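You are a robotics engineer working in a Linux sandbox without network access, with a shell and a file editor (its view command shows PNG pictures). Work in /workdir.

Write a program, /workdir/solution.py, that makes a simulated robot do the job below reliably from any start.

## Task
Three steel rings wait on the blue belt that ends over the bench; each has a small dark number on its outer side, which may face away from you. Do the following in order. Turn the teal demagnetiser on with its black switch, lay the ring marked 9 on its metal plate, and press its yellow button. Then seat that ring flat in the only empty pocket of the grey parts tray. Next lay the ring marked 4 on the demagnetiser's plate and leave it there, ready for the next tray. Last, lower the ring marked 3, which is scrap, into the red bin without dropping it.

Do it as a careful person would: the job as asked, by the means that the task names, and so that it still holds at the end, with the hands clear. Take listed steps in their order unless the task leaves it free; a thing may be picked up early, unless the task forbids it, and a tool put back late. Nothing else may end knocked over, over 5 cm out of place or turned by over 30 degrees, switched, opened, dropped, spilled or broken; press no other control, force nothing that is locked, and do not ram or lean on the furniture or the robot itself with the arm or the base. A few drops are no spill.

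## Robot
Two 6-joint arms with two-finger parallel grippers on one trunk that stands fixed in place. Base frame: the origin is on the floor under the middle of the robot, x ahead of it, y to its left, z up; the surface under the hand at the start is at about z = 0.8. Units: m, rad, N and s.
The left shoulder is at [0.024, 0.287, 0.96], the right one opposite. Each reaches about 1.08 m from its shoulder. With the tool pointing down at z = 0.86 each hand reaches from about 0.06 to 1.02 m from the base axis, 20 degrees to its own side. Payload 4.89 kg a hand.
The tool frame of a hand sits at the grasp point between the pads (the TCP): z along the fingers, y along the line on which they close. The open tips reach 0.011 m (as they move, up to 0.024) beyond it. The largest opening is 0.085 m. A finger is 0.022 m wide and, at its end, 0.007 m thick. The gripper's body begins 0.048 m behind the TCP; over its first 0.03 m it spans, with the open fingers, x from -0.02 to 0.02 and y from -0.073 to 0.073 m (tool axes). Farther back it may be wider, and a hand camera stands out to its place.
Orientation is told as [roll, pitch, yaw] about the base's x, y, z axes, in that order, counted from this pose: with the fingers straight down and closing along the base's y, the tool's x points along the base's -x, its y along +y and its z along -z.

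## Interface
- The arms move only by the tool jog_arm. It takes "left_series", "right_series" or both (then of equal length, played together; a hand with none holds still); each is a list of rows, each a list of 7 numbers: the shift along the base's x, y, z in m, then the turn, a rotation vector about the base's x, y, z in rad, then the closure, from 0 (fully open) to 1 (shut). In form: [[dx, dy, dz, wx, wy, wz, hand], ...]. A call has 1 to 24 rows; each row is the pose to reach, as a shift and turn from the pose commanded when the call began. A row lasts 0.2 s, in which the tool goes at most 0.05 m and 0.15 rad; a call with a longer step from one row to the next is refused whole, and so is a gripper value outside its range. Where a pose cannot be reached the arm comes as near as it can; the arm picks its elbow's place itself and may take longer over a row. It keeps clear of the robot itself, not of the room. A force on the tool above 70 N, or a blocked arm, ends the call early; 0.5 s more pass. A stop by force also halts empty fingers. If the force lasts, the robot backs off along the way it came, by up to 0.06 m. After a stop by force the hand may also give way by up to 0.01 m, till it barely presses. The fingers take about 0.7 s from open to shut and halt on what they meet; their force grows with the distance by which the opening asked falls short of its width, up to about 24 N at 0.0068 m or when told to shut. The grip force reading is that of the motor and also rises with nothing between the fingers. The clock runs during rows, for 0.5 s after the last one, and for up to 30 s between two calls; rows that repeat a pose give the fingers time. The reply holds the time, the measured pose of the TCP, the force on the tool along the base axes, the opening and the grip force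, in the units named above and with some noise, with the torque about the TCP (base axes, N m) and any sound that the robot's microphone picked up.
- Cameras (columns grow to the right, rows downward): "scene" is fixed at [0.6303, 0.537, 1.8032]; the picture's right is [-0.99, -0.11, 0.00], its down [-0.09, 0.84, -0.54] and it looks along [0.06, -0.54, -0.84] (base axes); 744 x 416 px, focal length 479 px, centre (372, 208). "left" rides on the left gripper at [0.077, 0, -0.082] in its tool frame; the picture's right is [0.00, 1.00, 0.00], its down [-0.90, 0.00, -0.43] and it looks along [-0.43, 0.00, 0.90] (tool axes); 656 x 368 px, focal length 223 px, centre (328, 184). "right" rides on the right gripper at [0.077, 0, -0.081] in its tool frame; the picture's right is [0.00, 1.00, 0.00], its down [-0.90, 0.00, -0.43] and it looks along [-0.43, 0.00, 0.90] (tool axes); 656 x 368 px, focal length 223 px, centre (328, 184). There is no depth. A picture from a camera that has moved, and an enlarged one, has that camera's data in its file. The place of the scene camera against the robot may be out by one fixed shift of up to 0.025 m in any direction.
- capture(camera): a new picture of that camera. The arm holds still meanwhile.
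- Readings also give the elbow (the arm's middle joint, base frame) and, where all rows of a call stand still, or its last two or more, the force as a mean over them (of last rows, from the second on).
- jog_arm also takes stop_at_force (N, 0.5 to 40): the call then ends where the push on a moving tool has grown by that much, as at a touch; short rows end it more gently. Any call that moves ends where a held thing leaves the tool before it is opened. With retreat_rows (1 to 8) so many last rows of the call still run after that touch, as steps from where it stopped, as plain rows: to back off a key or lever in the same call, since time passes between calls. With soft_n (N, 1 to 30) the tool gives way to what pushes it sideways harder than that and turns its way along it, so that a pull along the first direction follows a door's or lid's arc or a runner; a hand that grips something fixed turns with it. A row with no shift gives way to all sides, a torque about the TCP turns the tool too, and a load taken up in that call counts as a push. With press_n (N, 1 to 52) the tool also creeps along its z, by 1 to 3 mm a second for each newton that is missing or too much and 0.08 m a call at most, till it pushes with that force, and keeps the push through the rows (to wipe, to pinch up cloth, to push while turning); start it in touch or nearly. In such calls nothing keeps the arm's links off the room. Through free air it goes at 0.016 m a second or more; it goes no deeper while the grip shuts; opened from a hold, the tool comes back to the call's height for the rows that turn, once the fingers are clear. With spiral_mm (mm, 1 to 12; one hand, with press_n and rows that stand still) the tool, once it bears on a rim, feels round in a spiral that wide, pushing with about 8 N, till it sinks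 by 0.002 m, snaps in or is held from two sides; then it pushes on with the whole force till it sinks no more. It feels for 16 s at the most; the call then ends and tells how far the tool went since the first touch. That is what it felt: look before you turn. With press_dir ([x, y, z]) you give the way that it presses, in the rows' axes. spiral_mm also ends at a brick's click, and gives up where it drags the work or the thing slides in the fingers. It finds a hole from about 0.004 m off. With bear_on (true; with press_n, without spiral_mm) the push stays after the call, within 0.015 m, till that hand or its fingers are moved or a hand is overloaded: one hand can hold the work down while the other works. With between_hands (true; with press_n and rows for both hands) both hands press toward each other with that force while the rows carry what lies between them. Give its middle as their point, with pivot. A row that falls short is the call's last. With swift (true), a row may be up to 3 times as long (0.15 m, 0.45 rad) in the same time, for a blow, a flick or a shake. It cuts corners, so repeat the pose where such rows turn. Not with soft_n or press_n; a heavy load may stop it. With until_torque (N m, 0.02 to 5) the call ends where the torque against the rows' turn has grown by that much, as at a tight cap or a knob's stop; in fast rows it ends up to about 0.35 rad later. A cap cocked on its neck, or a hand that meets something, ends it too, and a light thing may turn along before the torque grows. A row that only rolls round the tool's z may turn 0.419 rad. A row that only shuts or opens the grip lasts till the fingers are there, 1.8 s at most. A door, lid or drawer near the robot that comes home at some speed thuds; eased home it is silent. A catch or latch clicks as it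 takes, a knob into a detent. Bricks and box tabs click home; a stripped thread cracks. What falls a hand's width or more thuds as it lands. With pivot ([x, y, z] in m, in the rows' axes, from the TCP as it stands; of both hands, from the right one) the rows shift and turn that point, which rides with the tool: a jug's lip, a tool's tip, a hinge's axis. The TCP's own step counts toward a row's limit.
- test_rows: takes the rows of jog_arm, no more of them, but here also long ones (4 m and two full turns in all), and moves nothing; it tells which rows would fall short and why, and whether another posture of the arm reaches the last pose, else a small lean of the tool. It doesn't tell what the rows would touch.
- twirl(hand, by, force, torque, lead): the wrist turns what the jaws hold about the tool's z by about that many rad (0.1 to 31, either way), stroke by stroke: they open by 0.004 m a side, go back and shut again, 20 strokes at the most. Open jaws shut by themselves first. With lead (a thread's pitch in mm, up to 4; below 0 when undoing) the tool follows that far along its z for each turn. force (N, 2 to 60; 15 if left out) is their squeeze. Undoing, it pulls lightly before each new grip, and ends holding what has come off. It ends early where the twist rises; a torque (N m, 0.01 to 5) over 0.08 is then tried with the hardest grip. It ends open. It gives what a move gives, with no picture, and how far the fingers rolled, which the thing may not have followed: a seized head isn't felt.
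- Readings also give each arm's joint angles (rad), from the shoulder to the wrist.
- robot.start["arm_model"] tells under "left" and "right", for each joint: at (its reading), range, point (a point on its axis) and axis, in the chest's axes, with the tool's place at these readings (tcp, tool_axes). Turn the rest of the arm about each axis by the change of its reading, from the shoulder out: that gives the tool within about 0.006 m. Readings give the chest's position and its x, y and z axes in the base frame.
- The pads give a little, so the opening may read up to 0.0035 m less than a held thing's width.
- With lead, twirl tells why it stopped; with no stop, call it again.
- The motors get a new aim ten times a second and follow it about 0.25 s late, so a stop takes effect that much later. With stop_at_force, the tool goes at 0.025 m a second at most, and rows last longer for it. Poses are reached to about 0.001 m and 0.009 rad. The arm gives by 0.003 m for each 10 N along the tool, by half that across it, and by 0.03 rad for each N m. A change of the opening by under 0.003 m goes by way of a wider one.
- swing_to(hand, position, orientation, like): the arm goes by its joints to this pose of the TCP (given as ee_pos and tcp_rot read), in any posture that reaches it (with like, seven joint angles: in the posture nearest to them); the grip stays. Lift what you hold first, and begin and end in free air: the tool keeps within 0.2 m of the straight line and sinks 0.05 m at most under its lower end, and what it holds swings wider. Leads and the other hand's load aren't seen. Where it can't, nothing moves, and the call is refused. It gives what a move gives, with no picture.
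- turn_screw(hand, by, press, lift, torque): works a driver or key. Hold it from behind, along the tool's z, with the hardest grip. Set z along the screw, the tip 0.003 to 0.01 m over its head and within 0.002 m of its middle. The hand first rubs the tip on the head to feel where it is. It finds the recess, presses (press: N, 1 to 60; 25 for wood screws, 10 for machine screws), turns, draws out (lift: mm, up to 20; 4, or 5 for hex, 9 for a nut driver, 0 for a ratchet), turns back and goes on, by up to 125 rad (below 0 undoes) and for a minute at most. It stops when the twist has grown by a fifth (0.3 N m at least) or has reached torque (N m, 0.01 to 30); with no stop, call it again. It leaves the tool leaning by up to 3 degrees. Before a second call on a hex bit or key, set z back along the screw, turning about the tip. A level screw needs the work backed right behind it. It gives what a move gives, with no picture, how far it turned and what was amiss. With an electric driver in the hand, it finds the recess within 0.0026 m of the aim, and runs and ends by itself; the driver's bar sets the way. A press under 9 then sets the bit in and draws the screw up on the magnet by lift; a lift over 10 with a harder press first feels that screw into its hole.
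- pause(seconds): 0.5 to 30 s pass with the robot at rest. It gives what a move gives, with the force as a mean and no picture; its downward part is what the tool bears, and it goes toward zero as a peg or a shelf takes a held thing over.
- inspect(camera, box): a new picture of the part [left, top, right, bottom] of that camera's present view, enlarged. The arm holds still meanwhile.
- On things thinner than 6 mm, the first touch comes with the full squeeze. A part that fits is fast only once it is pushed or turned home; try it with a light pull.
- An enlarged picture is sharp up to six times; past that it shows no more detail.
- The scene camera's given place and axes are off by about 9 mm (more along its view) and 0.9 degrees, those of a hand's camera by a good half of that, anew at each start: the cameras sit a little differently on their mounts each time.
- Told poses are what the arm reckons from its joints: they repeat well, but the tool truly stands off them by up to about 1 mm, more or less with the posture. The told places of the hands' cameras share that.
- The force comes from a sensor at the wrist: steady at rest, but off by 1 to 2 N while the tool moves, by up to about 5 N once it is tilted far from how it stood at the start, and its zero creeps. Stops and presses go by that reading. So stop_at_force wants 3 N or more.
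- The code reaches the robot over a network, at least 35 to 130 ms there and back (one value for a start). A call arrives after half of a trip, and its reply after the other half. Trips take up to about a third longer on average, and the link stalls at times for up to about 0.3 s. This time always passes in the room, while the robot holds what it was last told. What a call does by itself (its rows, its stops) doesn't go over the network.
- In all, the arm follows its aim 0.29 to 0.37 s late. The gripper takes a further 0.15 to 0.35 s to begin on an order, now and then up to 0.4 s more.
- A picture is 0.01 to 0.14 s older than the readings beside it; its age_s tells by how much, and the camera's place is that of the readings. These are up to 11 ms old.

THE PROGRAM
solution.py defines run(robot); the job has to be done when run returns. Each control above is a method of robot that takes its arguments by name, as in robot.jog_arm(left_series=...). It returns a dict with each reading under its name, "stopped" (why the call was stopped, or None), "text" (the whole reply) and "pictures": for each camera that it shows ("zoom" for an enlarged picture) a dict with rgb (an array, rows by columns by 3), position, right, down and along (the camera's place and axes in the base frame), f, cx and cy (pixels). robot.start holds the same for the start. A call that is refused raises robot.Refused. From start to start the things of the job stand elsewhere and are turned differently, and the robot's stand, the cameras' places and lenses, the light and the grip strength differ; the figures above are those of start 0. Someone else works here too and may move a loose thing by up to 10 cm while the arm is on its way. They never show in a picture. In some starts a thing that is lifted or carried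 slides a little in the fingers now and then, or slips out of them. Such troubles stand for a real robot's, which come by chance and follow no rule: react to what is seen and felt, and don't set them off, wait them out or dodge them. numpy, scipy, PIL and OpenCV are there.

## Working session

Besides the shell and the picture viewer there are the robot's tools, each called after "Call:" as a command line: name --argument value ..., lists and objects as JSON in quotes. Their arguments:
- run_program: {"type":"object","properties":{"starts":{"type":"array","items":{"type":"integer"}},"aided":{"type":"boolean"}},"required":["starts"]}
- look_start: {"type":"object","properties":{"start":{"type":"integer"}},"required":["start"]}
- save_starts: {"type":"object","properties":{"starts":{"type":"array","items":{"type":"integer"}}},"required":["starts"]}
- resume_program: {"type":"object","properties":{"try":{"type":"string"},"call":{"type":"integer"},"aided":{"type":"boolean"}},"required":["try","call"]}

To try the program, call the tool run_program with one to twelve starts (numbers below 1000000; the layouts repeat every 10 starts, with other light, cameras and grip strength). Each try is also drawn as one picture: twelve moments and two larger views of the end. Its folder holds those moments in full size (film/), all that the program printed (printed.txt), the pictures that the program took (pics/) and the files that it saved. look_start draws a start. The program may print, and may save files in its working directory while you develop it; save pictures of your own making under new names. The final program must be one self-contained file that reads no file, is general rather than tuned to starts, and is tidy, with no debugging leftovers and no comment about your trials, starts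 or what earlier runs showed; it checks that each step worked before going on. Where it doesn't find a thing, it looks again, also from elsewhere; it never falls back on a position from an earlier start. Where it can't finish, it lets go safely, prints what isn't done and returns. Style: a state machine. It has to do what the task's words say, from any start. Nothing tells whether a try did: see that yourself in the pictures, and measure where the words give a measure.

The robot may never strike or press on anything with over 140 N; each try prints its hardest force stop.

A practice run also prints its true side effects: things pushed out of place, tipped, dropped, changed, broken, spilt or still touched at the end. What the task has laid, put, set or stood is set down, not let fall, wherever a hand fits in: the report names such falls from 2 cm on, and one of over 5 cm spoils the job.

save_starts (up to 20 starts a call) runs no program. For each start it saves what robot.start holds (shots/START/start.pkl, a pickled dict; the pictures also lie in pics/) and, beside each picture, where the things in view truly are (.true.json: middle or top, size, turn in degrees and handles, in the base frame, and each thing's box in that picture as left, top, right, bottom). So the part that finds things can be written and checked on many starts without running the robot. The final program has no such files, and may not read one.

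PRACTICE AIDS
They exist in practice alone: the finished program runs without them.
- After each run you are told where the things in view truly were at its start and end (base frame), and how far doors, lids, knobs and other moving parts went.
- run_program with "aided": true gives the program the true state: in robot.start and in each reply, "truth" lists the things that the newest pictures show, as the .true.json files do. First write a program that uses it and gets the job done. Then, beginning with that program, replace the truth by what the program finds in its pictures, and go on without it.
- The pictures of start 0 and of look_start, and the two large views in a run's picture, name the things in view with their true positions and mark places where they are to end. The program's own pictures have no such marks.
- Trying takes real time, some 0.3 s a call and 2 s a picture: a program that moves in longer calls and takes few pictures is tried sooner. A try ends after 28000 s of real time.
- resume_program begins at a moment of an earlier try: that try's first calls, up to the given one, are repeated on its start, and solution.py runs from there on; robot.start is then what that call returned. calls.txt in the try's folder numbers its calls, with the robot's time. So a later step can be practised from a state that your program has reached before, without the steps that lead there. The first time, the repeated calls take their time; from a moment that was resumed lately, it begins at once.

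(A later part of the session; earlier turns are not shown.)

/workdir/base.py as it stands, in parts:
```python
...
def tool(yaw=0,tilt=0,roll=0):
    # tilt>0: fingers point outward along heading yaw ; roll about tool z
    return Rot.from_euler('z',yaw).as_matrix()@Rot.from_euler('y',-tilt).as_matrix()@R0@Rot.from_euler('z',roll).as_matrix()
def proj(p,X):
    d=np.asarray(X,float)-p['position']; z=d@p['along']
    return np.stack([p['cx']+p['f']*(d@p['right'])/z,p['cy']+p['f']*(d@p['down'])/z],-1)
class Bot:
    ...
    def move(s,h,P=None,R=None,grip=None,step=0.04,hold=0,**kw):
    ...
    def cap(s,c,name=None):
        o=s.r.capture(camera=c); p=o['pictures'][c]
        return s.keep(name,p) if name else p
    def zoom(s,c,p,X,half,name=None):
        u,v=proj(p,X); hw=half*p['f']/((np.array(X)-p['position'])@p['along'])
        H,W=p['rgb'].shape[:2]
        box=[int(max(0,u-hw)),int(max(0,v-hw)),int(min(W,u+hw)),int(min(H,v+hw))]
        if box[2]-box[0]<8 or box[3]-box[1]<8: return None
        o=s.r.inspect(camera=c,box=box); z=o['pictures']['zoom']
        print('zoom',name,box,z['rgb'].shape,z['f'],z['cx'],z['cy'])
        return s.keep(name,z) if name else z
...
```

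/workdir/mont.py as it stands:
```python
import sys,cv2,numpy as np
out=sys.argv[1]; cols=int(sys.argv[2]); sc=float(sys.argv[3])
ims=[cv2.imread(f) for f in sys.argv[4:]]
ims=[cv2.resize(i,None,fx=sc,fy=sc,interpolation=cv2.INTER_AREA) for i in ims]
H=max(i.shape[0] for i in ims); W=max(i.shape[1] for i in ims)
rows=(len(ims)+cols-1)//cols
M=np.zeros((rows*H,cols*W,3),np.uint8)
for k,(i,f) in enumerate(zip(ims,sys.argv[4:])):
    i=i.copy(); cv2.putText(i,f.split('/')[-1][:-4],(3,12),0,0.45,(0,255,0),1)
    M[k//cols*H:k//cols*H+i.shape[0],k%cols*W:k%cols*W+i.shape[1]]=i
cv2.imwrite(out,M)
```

Call:
run_program --starts '[0]' --aided true

```text
start 0: the program ran to its end; ended at 45 s after 43 calls; force stops 0; side effects: ring is still touched; picture: runs/004_start0/film.png
truly, at the start (base frame, m): demagnetiser switch middle [0.822, 0.33, 0.862], turned to 0.0 degrees (shut 0.0, open 60.0); steel ring middle [1.081, -0.205, 0.893], turned 83.0 degrees; demagnetiser plate top [0.82, 0.2, 0.85], turned -90.0 degrees; demagnetiser pulse button middle [0.768, 0.318, 0.856], slid to -0.0 (shut 0.0, open 0.004); third tray pocket top [0.559, 0.157, 0.805], turned -90.0 degrees; steel ring middle [0.745, -0.216, 0.893], turned 111.0 degrees; steel ring middle [0.581, -0.218, 0.893], turned 106.0 degrees; reject bin top [0.323, -0.296, 0.804], turned -154.0 degrees; reject bin middle [0.323, -0.296, 0.862], turned -154.0 degrees; steel ring middle [0.559, 0.25, 0.818], turned -90.0 degrees
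truly, at the end (base frame, m): demagnetiser switch middle [0.822, 0.33, 0.862], turned to 0.0 degrees (shut 0.0, open 60.0); steel ring middle [1.081, -0.205, 0.893], turned 83.0 degrees; demagnetiser plate top [0.82, 0.2, 0.85], turned -90.0 degrees; demagnetiser pulse button middle [0.768, 0.318, 0.856], slid to -0.0 (shut 0.0, open 0.004); third tray pocket top [0.559, 0.157, 0.805], turned -90.0 degrees; steel ring middle [0.745, -0.216, 0.893], turned 111.0 degrees; steel ring middle [0.55, -0.1, 1.011], turned -111.0 degrees; steel ring middle [0.559, 0.25, 0.818], turned -90.0 degrees; steel ring middle [0.652, 0.157, 0.818], turned -90.0 degrees; parts tray middle [0.605, 0.25, 0.809], turned -90.0 degrees; steel ring middle [0.652, 0.25, 0.818], turned -22.0 degrees; steel ring middle [0.559, 0.343, 0.818], turned -90.0 degrees; reject bin middle [0.323, -0.296, 0.862], turned -154.0 degrees; steel ring middle [0.652, 0.343, 0.818], turned -39.0 degrees; bench scale tare button middle [0.524, 0.465, 0.819], slid to -0.0 (shut 0.0, open 0.002)
truly, parts that move: demagnetiser switch turns from 0 (shut) to 60 (open) degrees: 0 at the start, 0 to 0 on the way, 0 at the end; demagnetiser pulse button slides from 0 (shut) to 4 (open) mm: -0 at the start, -0 to -0 on the way, -0 at the end; height gauge zero button slides from 0 (shut) to 4 (open) mm: -0 at the start, -0 to -0 on the way, -0 at the end; gauge platen slides from 0 (shut) to 55 (open) mm: -0 at the start, -0 to -0 on the way, -0 at the end; bench scale tare button slides from 0 (shut) to 2 (open) mm: -0 at the start, -0 to -0 on the way, -0 at the end
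  0.0001] 0.0 stop None F [-0.9, -1.0, 0.4] M [0.05, -0.14, 0.04] op 0.0796 23.9 t 8.7 []
move right [ 0.581 -0.218  0.973] err [-0.0002 -0.0004 -0.0001] 0.001 stop None F [-0.1, -0.1, -4.1] M [0.03, -0.01, -0.01] op 0.0796 23.7 t 10.2 []
[-0.05, 0.19, -3.91] [0.01, -0.01, -0.02]
[(0.581, -0.218, 0.964, 106.0), (0.745, -0.216, 0.893, 111.0), (1.081, -0.205, 0.893, 83.0)]
[(0.581, -0.218, 0.964, 106.0), (0.745, -0.216, 0.893, 111.0), (1.081, -0.205, 0.893, 83.0)]
[(0.581, -0.218, 0.964, 106.0), (0.745, -0.216, 0.893, 111.0), (1.081, -0.205, 0.893, 83.0)]
[(0.581, -0.218, 0.964, 106.0), (0.745, -0.216, 0.893, 111.0), (1.081, -0.205, 0.893, 83.0)]
[(0.581, -0.218, 0.964, 106.0), (0.745, -0.216, 0.893, 111.0), (1.081, -0.205, 0.893, 83.0)]
move right [ 0.55 -0.1   1.02] err [0.     0.0005 0.0004] 0.0 stop None F [-0.2, -0.7, -4.1] M [0.11, -0.06, -0.01] op 0.0796 24.1 t 26.3 []
move left [0.5  0.1  1.05] err [ 0.0005  0.0002 -0.0001] 0.004 stop None F [0.8, 1.4, 0.4] M [-0.12, 0.07, -0.07] op 0.085 0.1 t 29.7 []
move right [ 0.55 -0.1   1.02] err [ 0.0003  0.0003 -0.0006] 0.005 stop None F [-0.3, -0.5, -3.9] M [0.08, -0.02, 0.0] op 0.0796 23.5 t 32.8 []
move right [ 0.55 -0.1   1.02] err [-0.0004 -0.0001  0.0002] 0.006 stop None F [-0.1, -0.1, -3.9] M [0.03, -0.03, 0.01] op 0.0796 24.1 t 33.6 []
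zoom z0 [331, 216, 398, 283] (368, 656, 3) 1224.2 127.5 -175.8
move right [ 0.55 -0.1   1.02] err [-0.0003 -0.0007 -0.0002] 0.004 stop None F [-0.3, 0.0, -3.4] M [0.01, -0.04, -0.01] op 0.0796 23.8 t 35.8 []
zoom z1 [331, 216, 398, 283] (368, 656, 3) 1224.2 127.5 -175.8
move right [ 0.55 -0.1   1.02] err [0.0002 0.0002 0.    ] 0.003 stop None F [-0.1, -0.3, -3.5] M [0.04, -0.02, -0.02] op 0.0796 23.6 t 38.0 []
zoom z2 [331, 216, 398, 282] (368, 656, 3) 1242.7 124.5 -178.4
move right [ 0.55 -0.1   1.02] err [0.0004 0.0002 0.0001] 0.005 stop None F [0.2, -0.2, -3.5] M [0.01, -0.02, -0.02] op 0.0796 23.8 t 40.2 []
zoom z3 [331, 216, 398, 283] (368, 656, 3) 1224.2 127.5 -175.8
move right [ 0.55 -0.1   1.02] err [ 0.0001  0.0001 -0.0001] 0.006 stop None F [-0.1, 0.2, -3.7] M [-0.03, -0.04, 0.02] op 0.0796 23.9 t 42.4 []
zoom z4 [331, 216, 398, 283] (368, 656, 3) 1224.2 127.5 -175.8
move right [ 0.55 -0.1   1.02] err [ 0.0004 -0.0001 -0.0002] 0.004 stop None F [0.1, 0.0, -4.0] M [0.02, 0.01, -0.02] op 0.0796 23.6 t 44.6 []
zoom z5 [331, 216, 398, 283] (368, 656, 3) 1224.2 127.5 -175.8
[(0.55, -0.1, 1.011, -111.0), (0.745, -0.216, 0.893, 111.0), (1.081, -0.205, 0.893, 83.0)]
```

```bash
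cd /workdir/runs/004_start0; python3 ../../mont.py ../../v/a.png 3 0.7 g0.png g1.png l0.png z?.png
```

```text
(no output)
```

View /workdir/v/a.png

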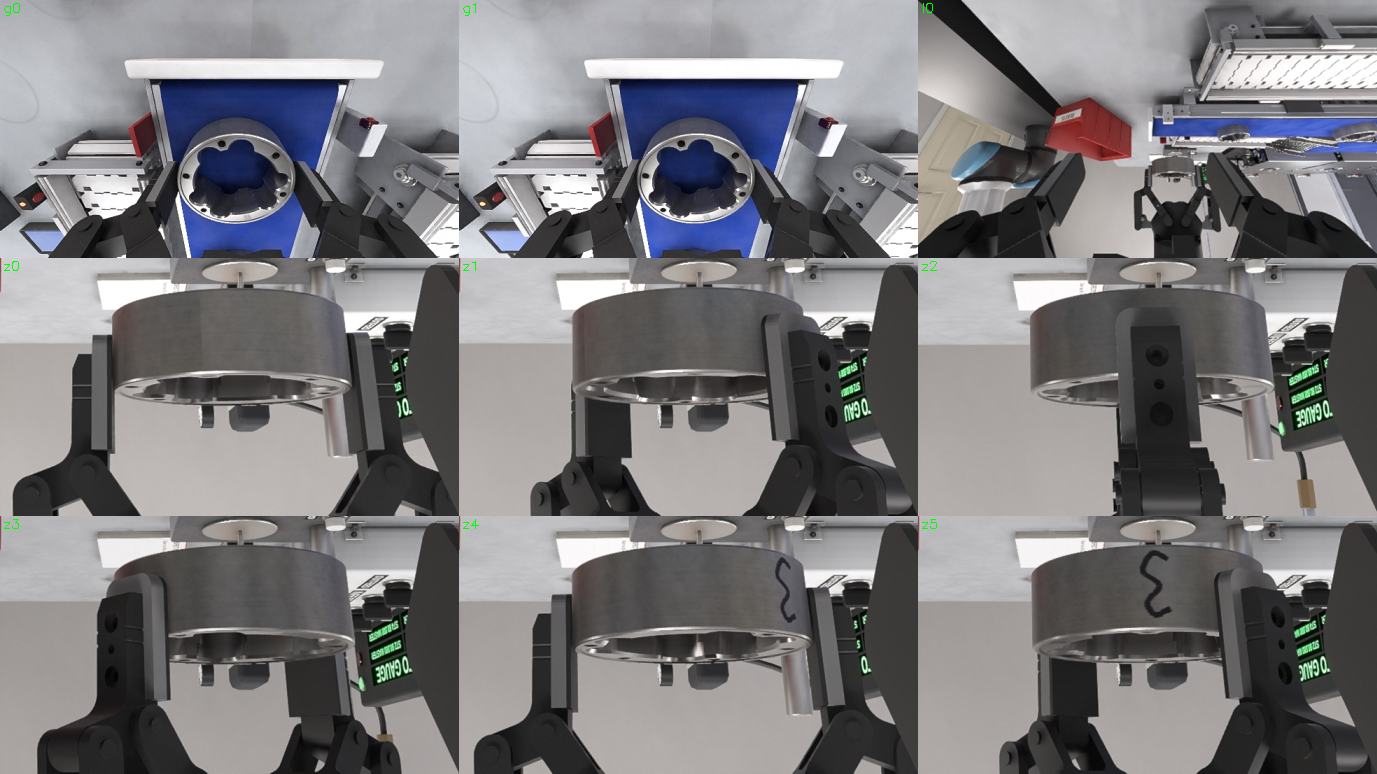

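View /workdir/v/a.png

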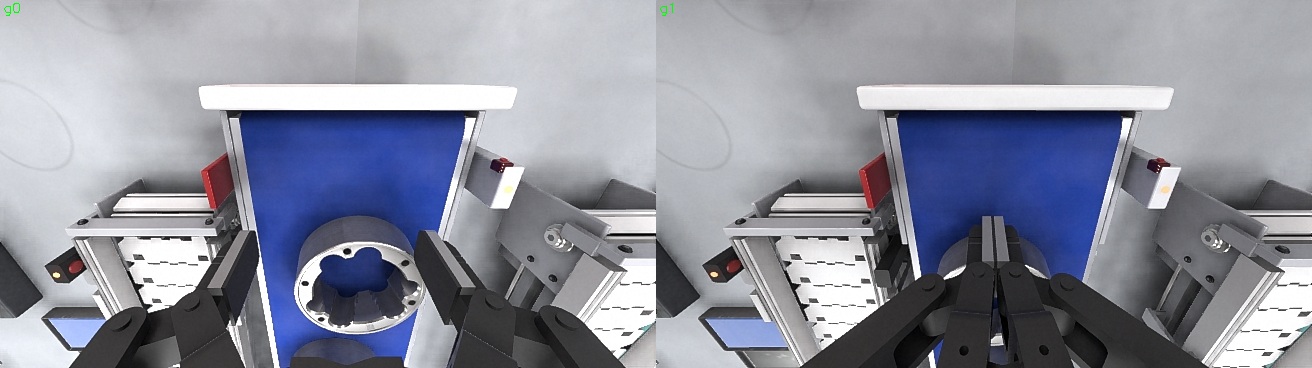

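```bash
cd /workdir; cat base.py > solution.py; cat >> solution.py <<'EOF'
def run(robot):
    b=Bot(robot); st=robot.start
    C=np.array([0.55,-0.1,1.05])
    b.move('right',C,tool(0,0))
    b.move('left',[0.55,0.2,1.13],tool(-np.pi/2,1.13))
    p=b.cap('left','side'); b.zoom('left',p,C+[-0.02,0,0.09],0.12,'side_z')
    b.move('right',C,tool(-np.pi/2,0))
    p=b.cap('left','front'); b.zoom('left',p,C+[0,0,0.09],0.12,'front_z')
    b.move('left',[0.5,0.25,1.2],tool(0,0))
    B=np.array([0.323,-0.296,0.86]); a=np.radians(-154+180)
    b.move('right',[0.35,-0.28,1.05],tool(a,0))
    p=b.cap('right','bin_top')
    b.move('right',[0.5,-0.21,1.0],tool(a-np.pi+0.3,0.3))
    b.move('right',[0.45,-0.235,1.0],tool(a-np.pi+0.3,0.3))
    p=b.cap('right','bin_side')
    b.move('right',[0.62,-0.06,0.97],tool(-np.pi/2,0.7))
    p=b.cap('right','belt_side');b.zoom('right',p,[0.6,-0.2,0.89],0.06,'belt_z')
EOF
```

```text
(no output)
```

Call:
run_program --starts '[0]' --aided true

```text
start 0: the program ran to its end; ended at 26 s after 16 calls; force stops 0; side effects: none; picture: runs/005_start0/film.png
truly, at the start (base frame, m): demagnetiser switch middle [0.822, 0.33, 0.862], turned to 0.0 degrees (shut 0.0, open 60.0); steel ring middle [1.081, -0.205, 0.893], turned 83.0 degrees; demagnetiser plate top [0.82, 0.2, 0.85], turned -90.0 degrees; demagnetiser pulse button middle [0.768, 0.318, 0.856], slid to -0.0 (shut 0.0, open 0.004); third tray pocket top [0.559, 0.157, 0.805], turned -90.0 degrees; steel ring middle [0.745, -0.216, 0.893], turned 111.0 degrees; steel ring middle [0.581, -0.218, 0.893], turned 106.0 degrees; reject bin top [0.323, -0.296, 0.804], turned -154.0 degrees; reject bin middle [0.323, -0.296, 0.862], turned -154.0 degrees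; steel ring middle [0.559, 0.25, 0.818], turned -90.0 degrees
truly, at the end (base frame, m): demagnetiser switch middle [0.822, 0.33, 0.862], turned to 0.0 degrees (shut 0.0, open 60.0); steel ring middle [1.081, -0.205, 0.893], turned 83.0 degrees; demagnetiser plate top [0.82, 0.2, 0.85], turned -90.0 degrees; demagnetiser pulse button middle [0.768, 0.318, 0.856], slid to -0.0 (shut 0.0, open 0.004); third tray pocket top [0.559, 0.157, 0.805], turned -90.0 degrees; steel ring middle [0.745, -0.216, 0.893], turned 111.0 degrees; steel ring middle [0.581, -0.218, 0.893], turned 106.0 degrees; steel ring middle [0.652, 0.157, 0.818], turned -90.0 degrees; steel ring middle [0.652, 0.25, 0.818], turned -22.0 degrees; steel ring middle [0.559, 0.25, 0.818], turned -90.0 degrees; parts tray middle [0.605, 0.25, 0.809], turned -90.0 degrees; steel ring middle [0.559, 0.343, 0.818], turned -90.0 degrees; reject bin middle [0.323, -0.296, 0.862], turned -154.0 degrees; steel ring middle [0.652, 0.343, 0.818], turned -39.0 degrees
truly, parts that move: demagnetiser switch turns from 0 (shut) to 60 (open) degrees: 0 at the start, 0 to 0 on the way, 0 at the end; demagnetiser pulse button slides from 0 (shut) to 4 (open) mm: -0 at the start, -0 to -0 on the way, -0 at the end; bench scale tare button slides from 0 (shut) to 2 (open) mm: -0 at the start, -0 to -0 on the way, -0 at the end
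move right [ 0.55 -0.1   1.05] err [-0.0003 -0.0003  0.0002] 0.002 stop None F [-0.3, -0.1, 0.3] M [0.02, -0.06, -0.01] op 0.085 0.1 t 1.5 []
move left [0.55 0.2  1.13] err [ 0.0001 -0.0004  0.0003] 0.007 stop None F [1.5, 1.4, 0.9] M [0.05, 0.05, -0.17] op 0.085 0.0 t 5.1 []
zoom side_z [250, 141, 381, 272] (368, 656, 3) 626.1 363.1 120.8
move right [ 0.55 -0.1   1.05] err [ 0.0002 -0.0002  0.0004] 0.003 stop None F [-0.2, 0.1, 0.0] M [-0.01, -0.04, -0.02] op 0.085 0.0 t 8.5 []
zoom front_z [261, 141, 392, 272] (368, 656, 3) 626.1 332.2 120.8
move left [0.5  0.25 1.2 ] err [-0.0001  0.0007 -0.0001] 0.008 stop None F [0.3, -0.1, -0.3] M [-0.01, 0.06, -0.01] op 0.085 0.1 t 12.3 []
move right [ 0.35 -0.28  1.05] err [-0.0001  0.0006 -0.0003] 0.003 stop None F [-0.1, 0.8, 0.1] M [-0.11, 0.01, 0.03] op 0.085 0.0 t 16.2 []
move right [ 0.5  -0.21  1.  ] err [-0.0002  0.      0.    ] 0.007 stop None F [0.6, -0.2, 1.8] M [0.08, 0.02, -0.03] op 0.085 0.0 t 21.4 []
move right [ 0.45  -0.235  1.   ] err [-0.0002 -0.0004 -0.0002] 0.007 stop None F [0.3, -0.6, 1.1] M [0.09, -0.01, -0.03] op 0.085 0.0 t 22.9 []
move right [ 0.62 -0.06  0.97] err [ 0.0008 -0.0011  0.0005] 0.004 stop None F [-1.0, -0.5, 3.5] M [0.42, -0.09, 0.1] op 0.085 0.1 t 25.9 []
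zoom belt_z [260, 149, 360, 249] (368, 656, 3) 820.2 394.2 128.8
```

```bash
cd /workdir/runs/005_start0; python3 - <<'EOF'
import pickle,cv2,numpy as np,sys
sys.path.insert(0,'/workdir')
from base import proj
C=np.array([0.55,-0.1,1.05])
for n in ['side_z','front_z']:
    p=pickle.load(open(n+'.pkl','rb')); im=p['rgb'][:,:,::-1].copy()
    for dx in np.arange(-0.16,0.17,0.02):
        for dz in np.arange(-0.02,0.23,0.02):
            u,v=proj(p,C+[dx,0,dz]); cv2.circle(im,(int(u),int(v)),3 if abs(dx)+abs(dz)<1e-6 else 1,(0,0,255) if abs(abs(dx)-0.1)<1e-6 or abs(dz-0.1)<1e-6 else (0,255,0),-1)
    cv2.imwrite(n+'_g.png',im[::-1,::-1])
EOF
python3 ../../mont.py ../../v/a.png 2 1 side_z_g.png front_z_g.png bin_top.png bin_side.png belt_side.png belt_z.png
```

```text
(no output)
```

View /workdir/v/a.png

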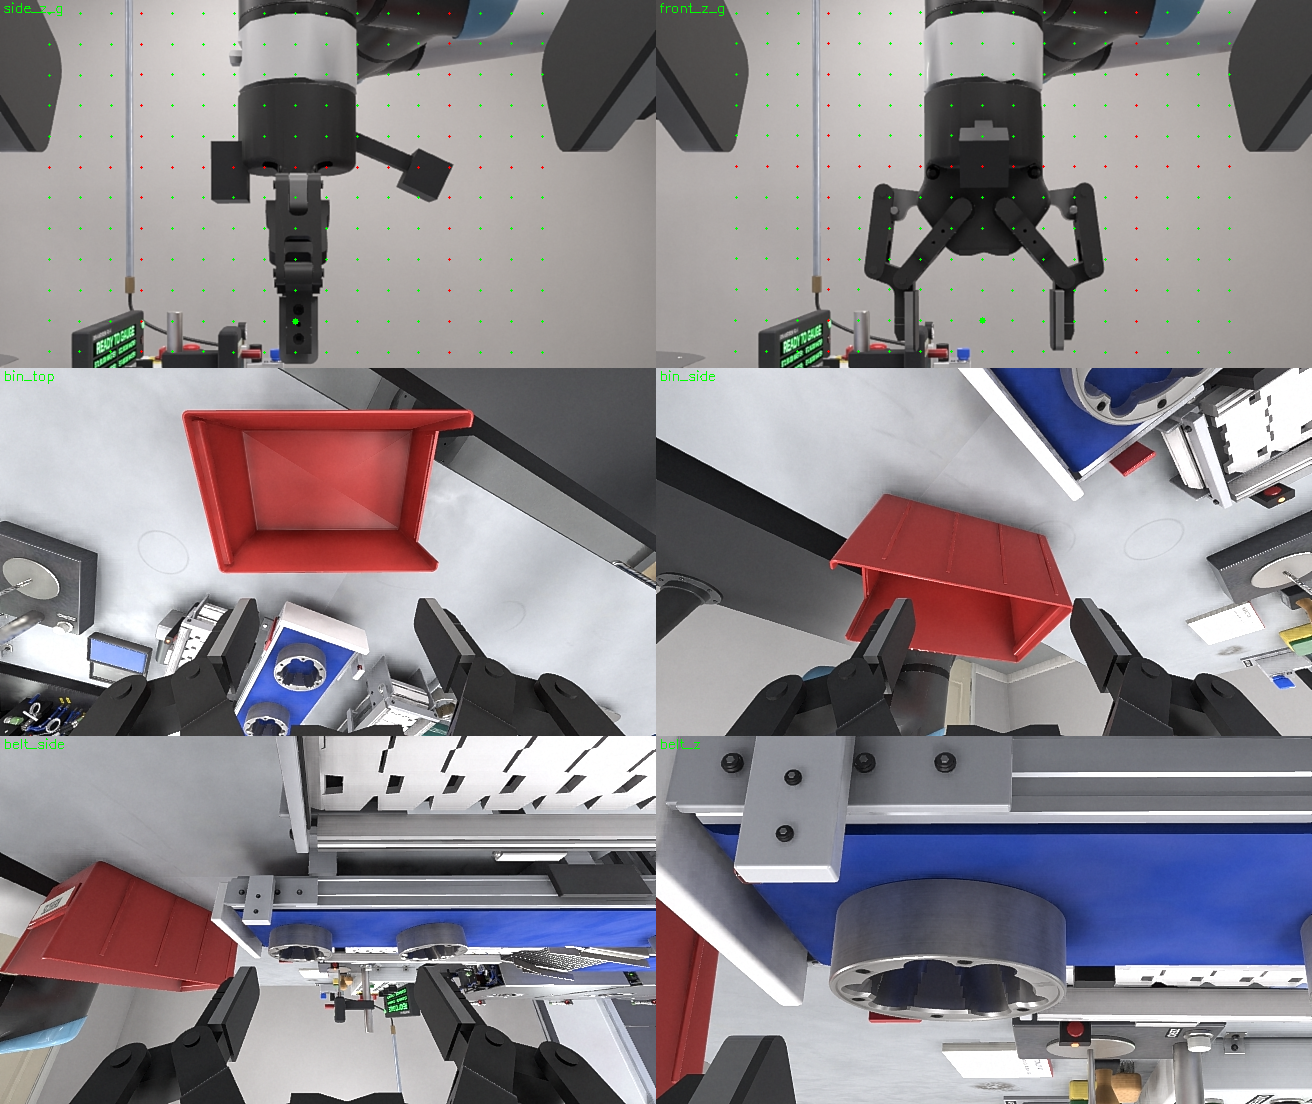

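```bash
cd /workdir; python3 - <<'EOF'
import pickle,cv2,numpy as np
from base import proj
from scipy.optimize import least_squares
p=pickle.load(open('runs/002_start0/r1_0.pkl','rb'))
g=cv2.GaussianBlur(p['rgb'].astype(np.float32).mean(2),(0,0),1.0)
# holes by hand, refined by centroid
H=np.array([(1058-744,873-832),(1185-744,913-832),(1205-744,1049-832),(1010-744,1105-832),(971-744,982-832)],float)
for i,(u,v) in enumerate(H):
    u,v=int(u),int(v); w=g[v-12:v+13,u-12:u+13]; m=(w<90).astype(np.uint8)
    n,l,st,c=cv2.connectedComponentsWithStats(m); k=l[12,12]; H[i]=c[k]+[u-12,v-12]+0.5
def back(uv,z):
    d=p['along']+np.outer((uv[:,0]-p['cx'])/p['f'],p['right'])+np.outer((uv[:,1]-p['cy'])/p['f'],p['down'])
    return p['position']+d*((z-p['position'][2])/d[:,2])[:,None]
X=back(H,0.906)[:,:2]
r=least_squares(lambda a:np.linalg.norm(X-a[:2],axis=1)-a[2],[*X.mean(0),0.034]); print(r.x,r.fun)
c=r.x[:2]; print(np.degrees(np.arctan2(*(X-c).T[::-1]))-106)
s=0.000125;n=720
yy,xx=np.mgrid[:n,:n]; a=np.radians(106)
lx=(xx-n/2)*s; ly=-(yy-n/2)*s
P=np.stack([c[0]+lx*np.cos(a)-ly*np.sin(a),c[1]+lx*np.sin(a)+ly*np.cos(a),np.full((n,n),0.906)],-1)
uv=(proj(p,P)-0.5).astype(np.float32)
im=cv2.remap(p['rgb'],uv[...,0],uv[...,1],cv2.INTER_CUBIC)[:,:,::-1].copy()
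for rr in [0.025,0.03,0.035,0.04]:
    for t in np.arange(0,360,5): cv2.circle(im,(int(n/2+rr/s*np.cos(np.radians(t))),int(n/2-rr/s*np.sin(np.radians(t)))),2 if t%30==0 else 1,(0,0,255),-1)
cv2.imwrite('v/a.png',im)
EOF
```

```text
[ 0.58612243 -0.21315429  0.03359873] [-9.98119045e-06  1.91361290e-05 -1.41355138e-05  9.11309292e-06
 -4.13251742e-06]
[-270.54607869   29.50789196  -30.39782765 -150.42707343 -210.53565549]
```

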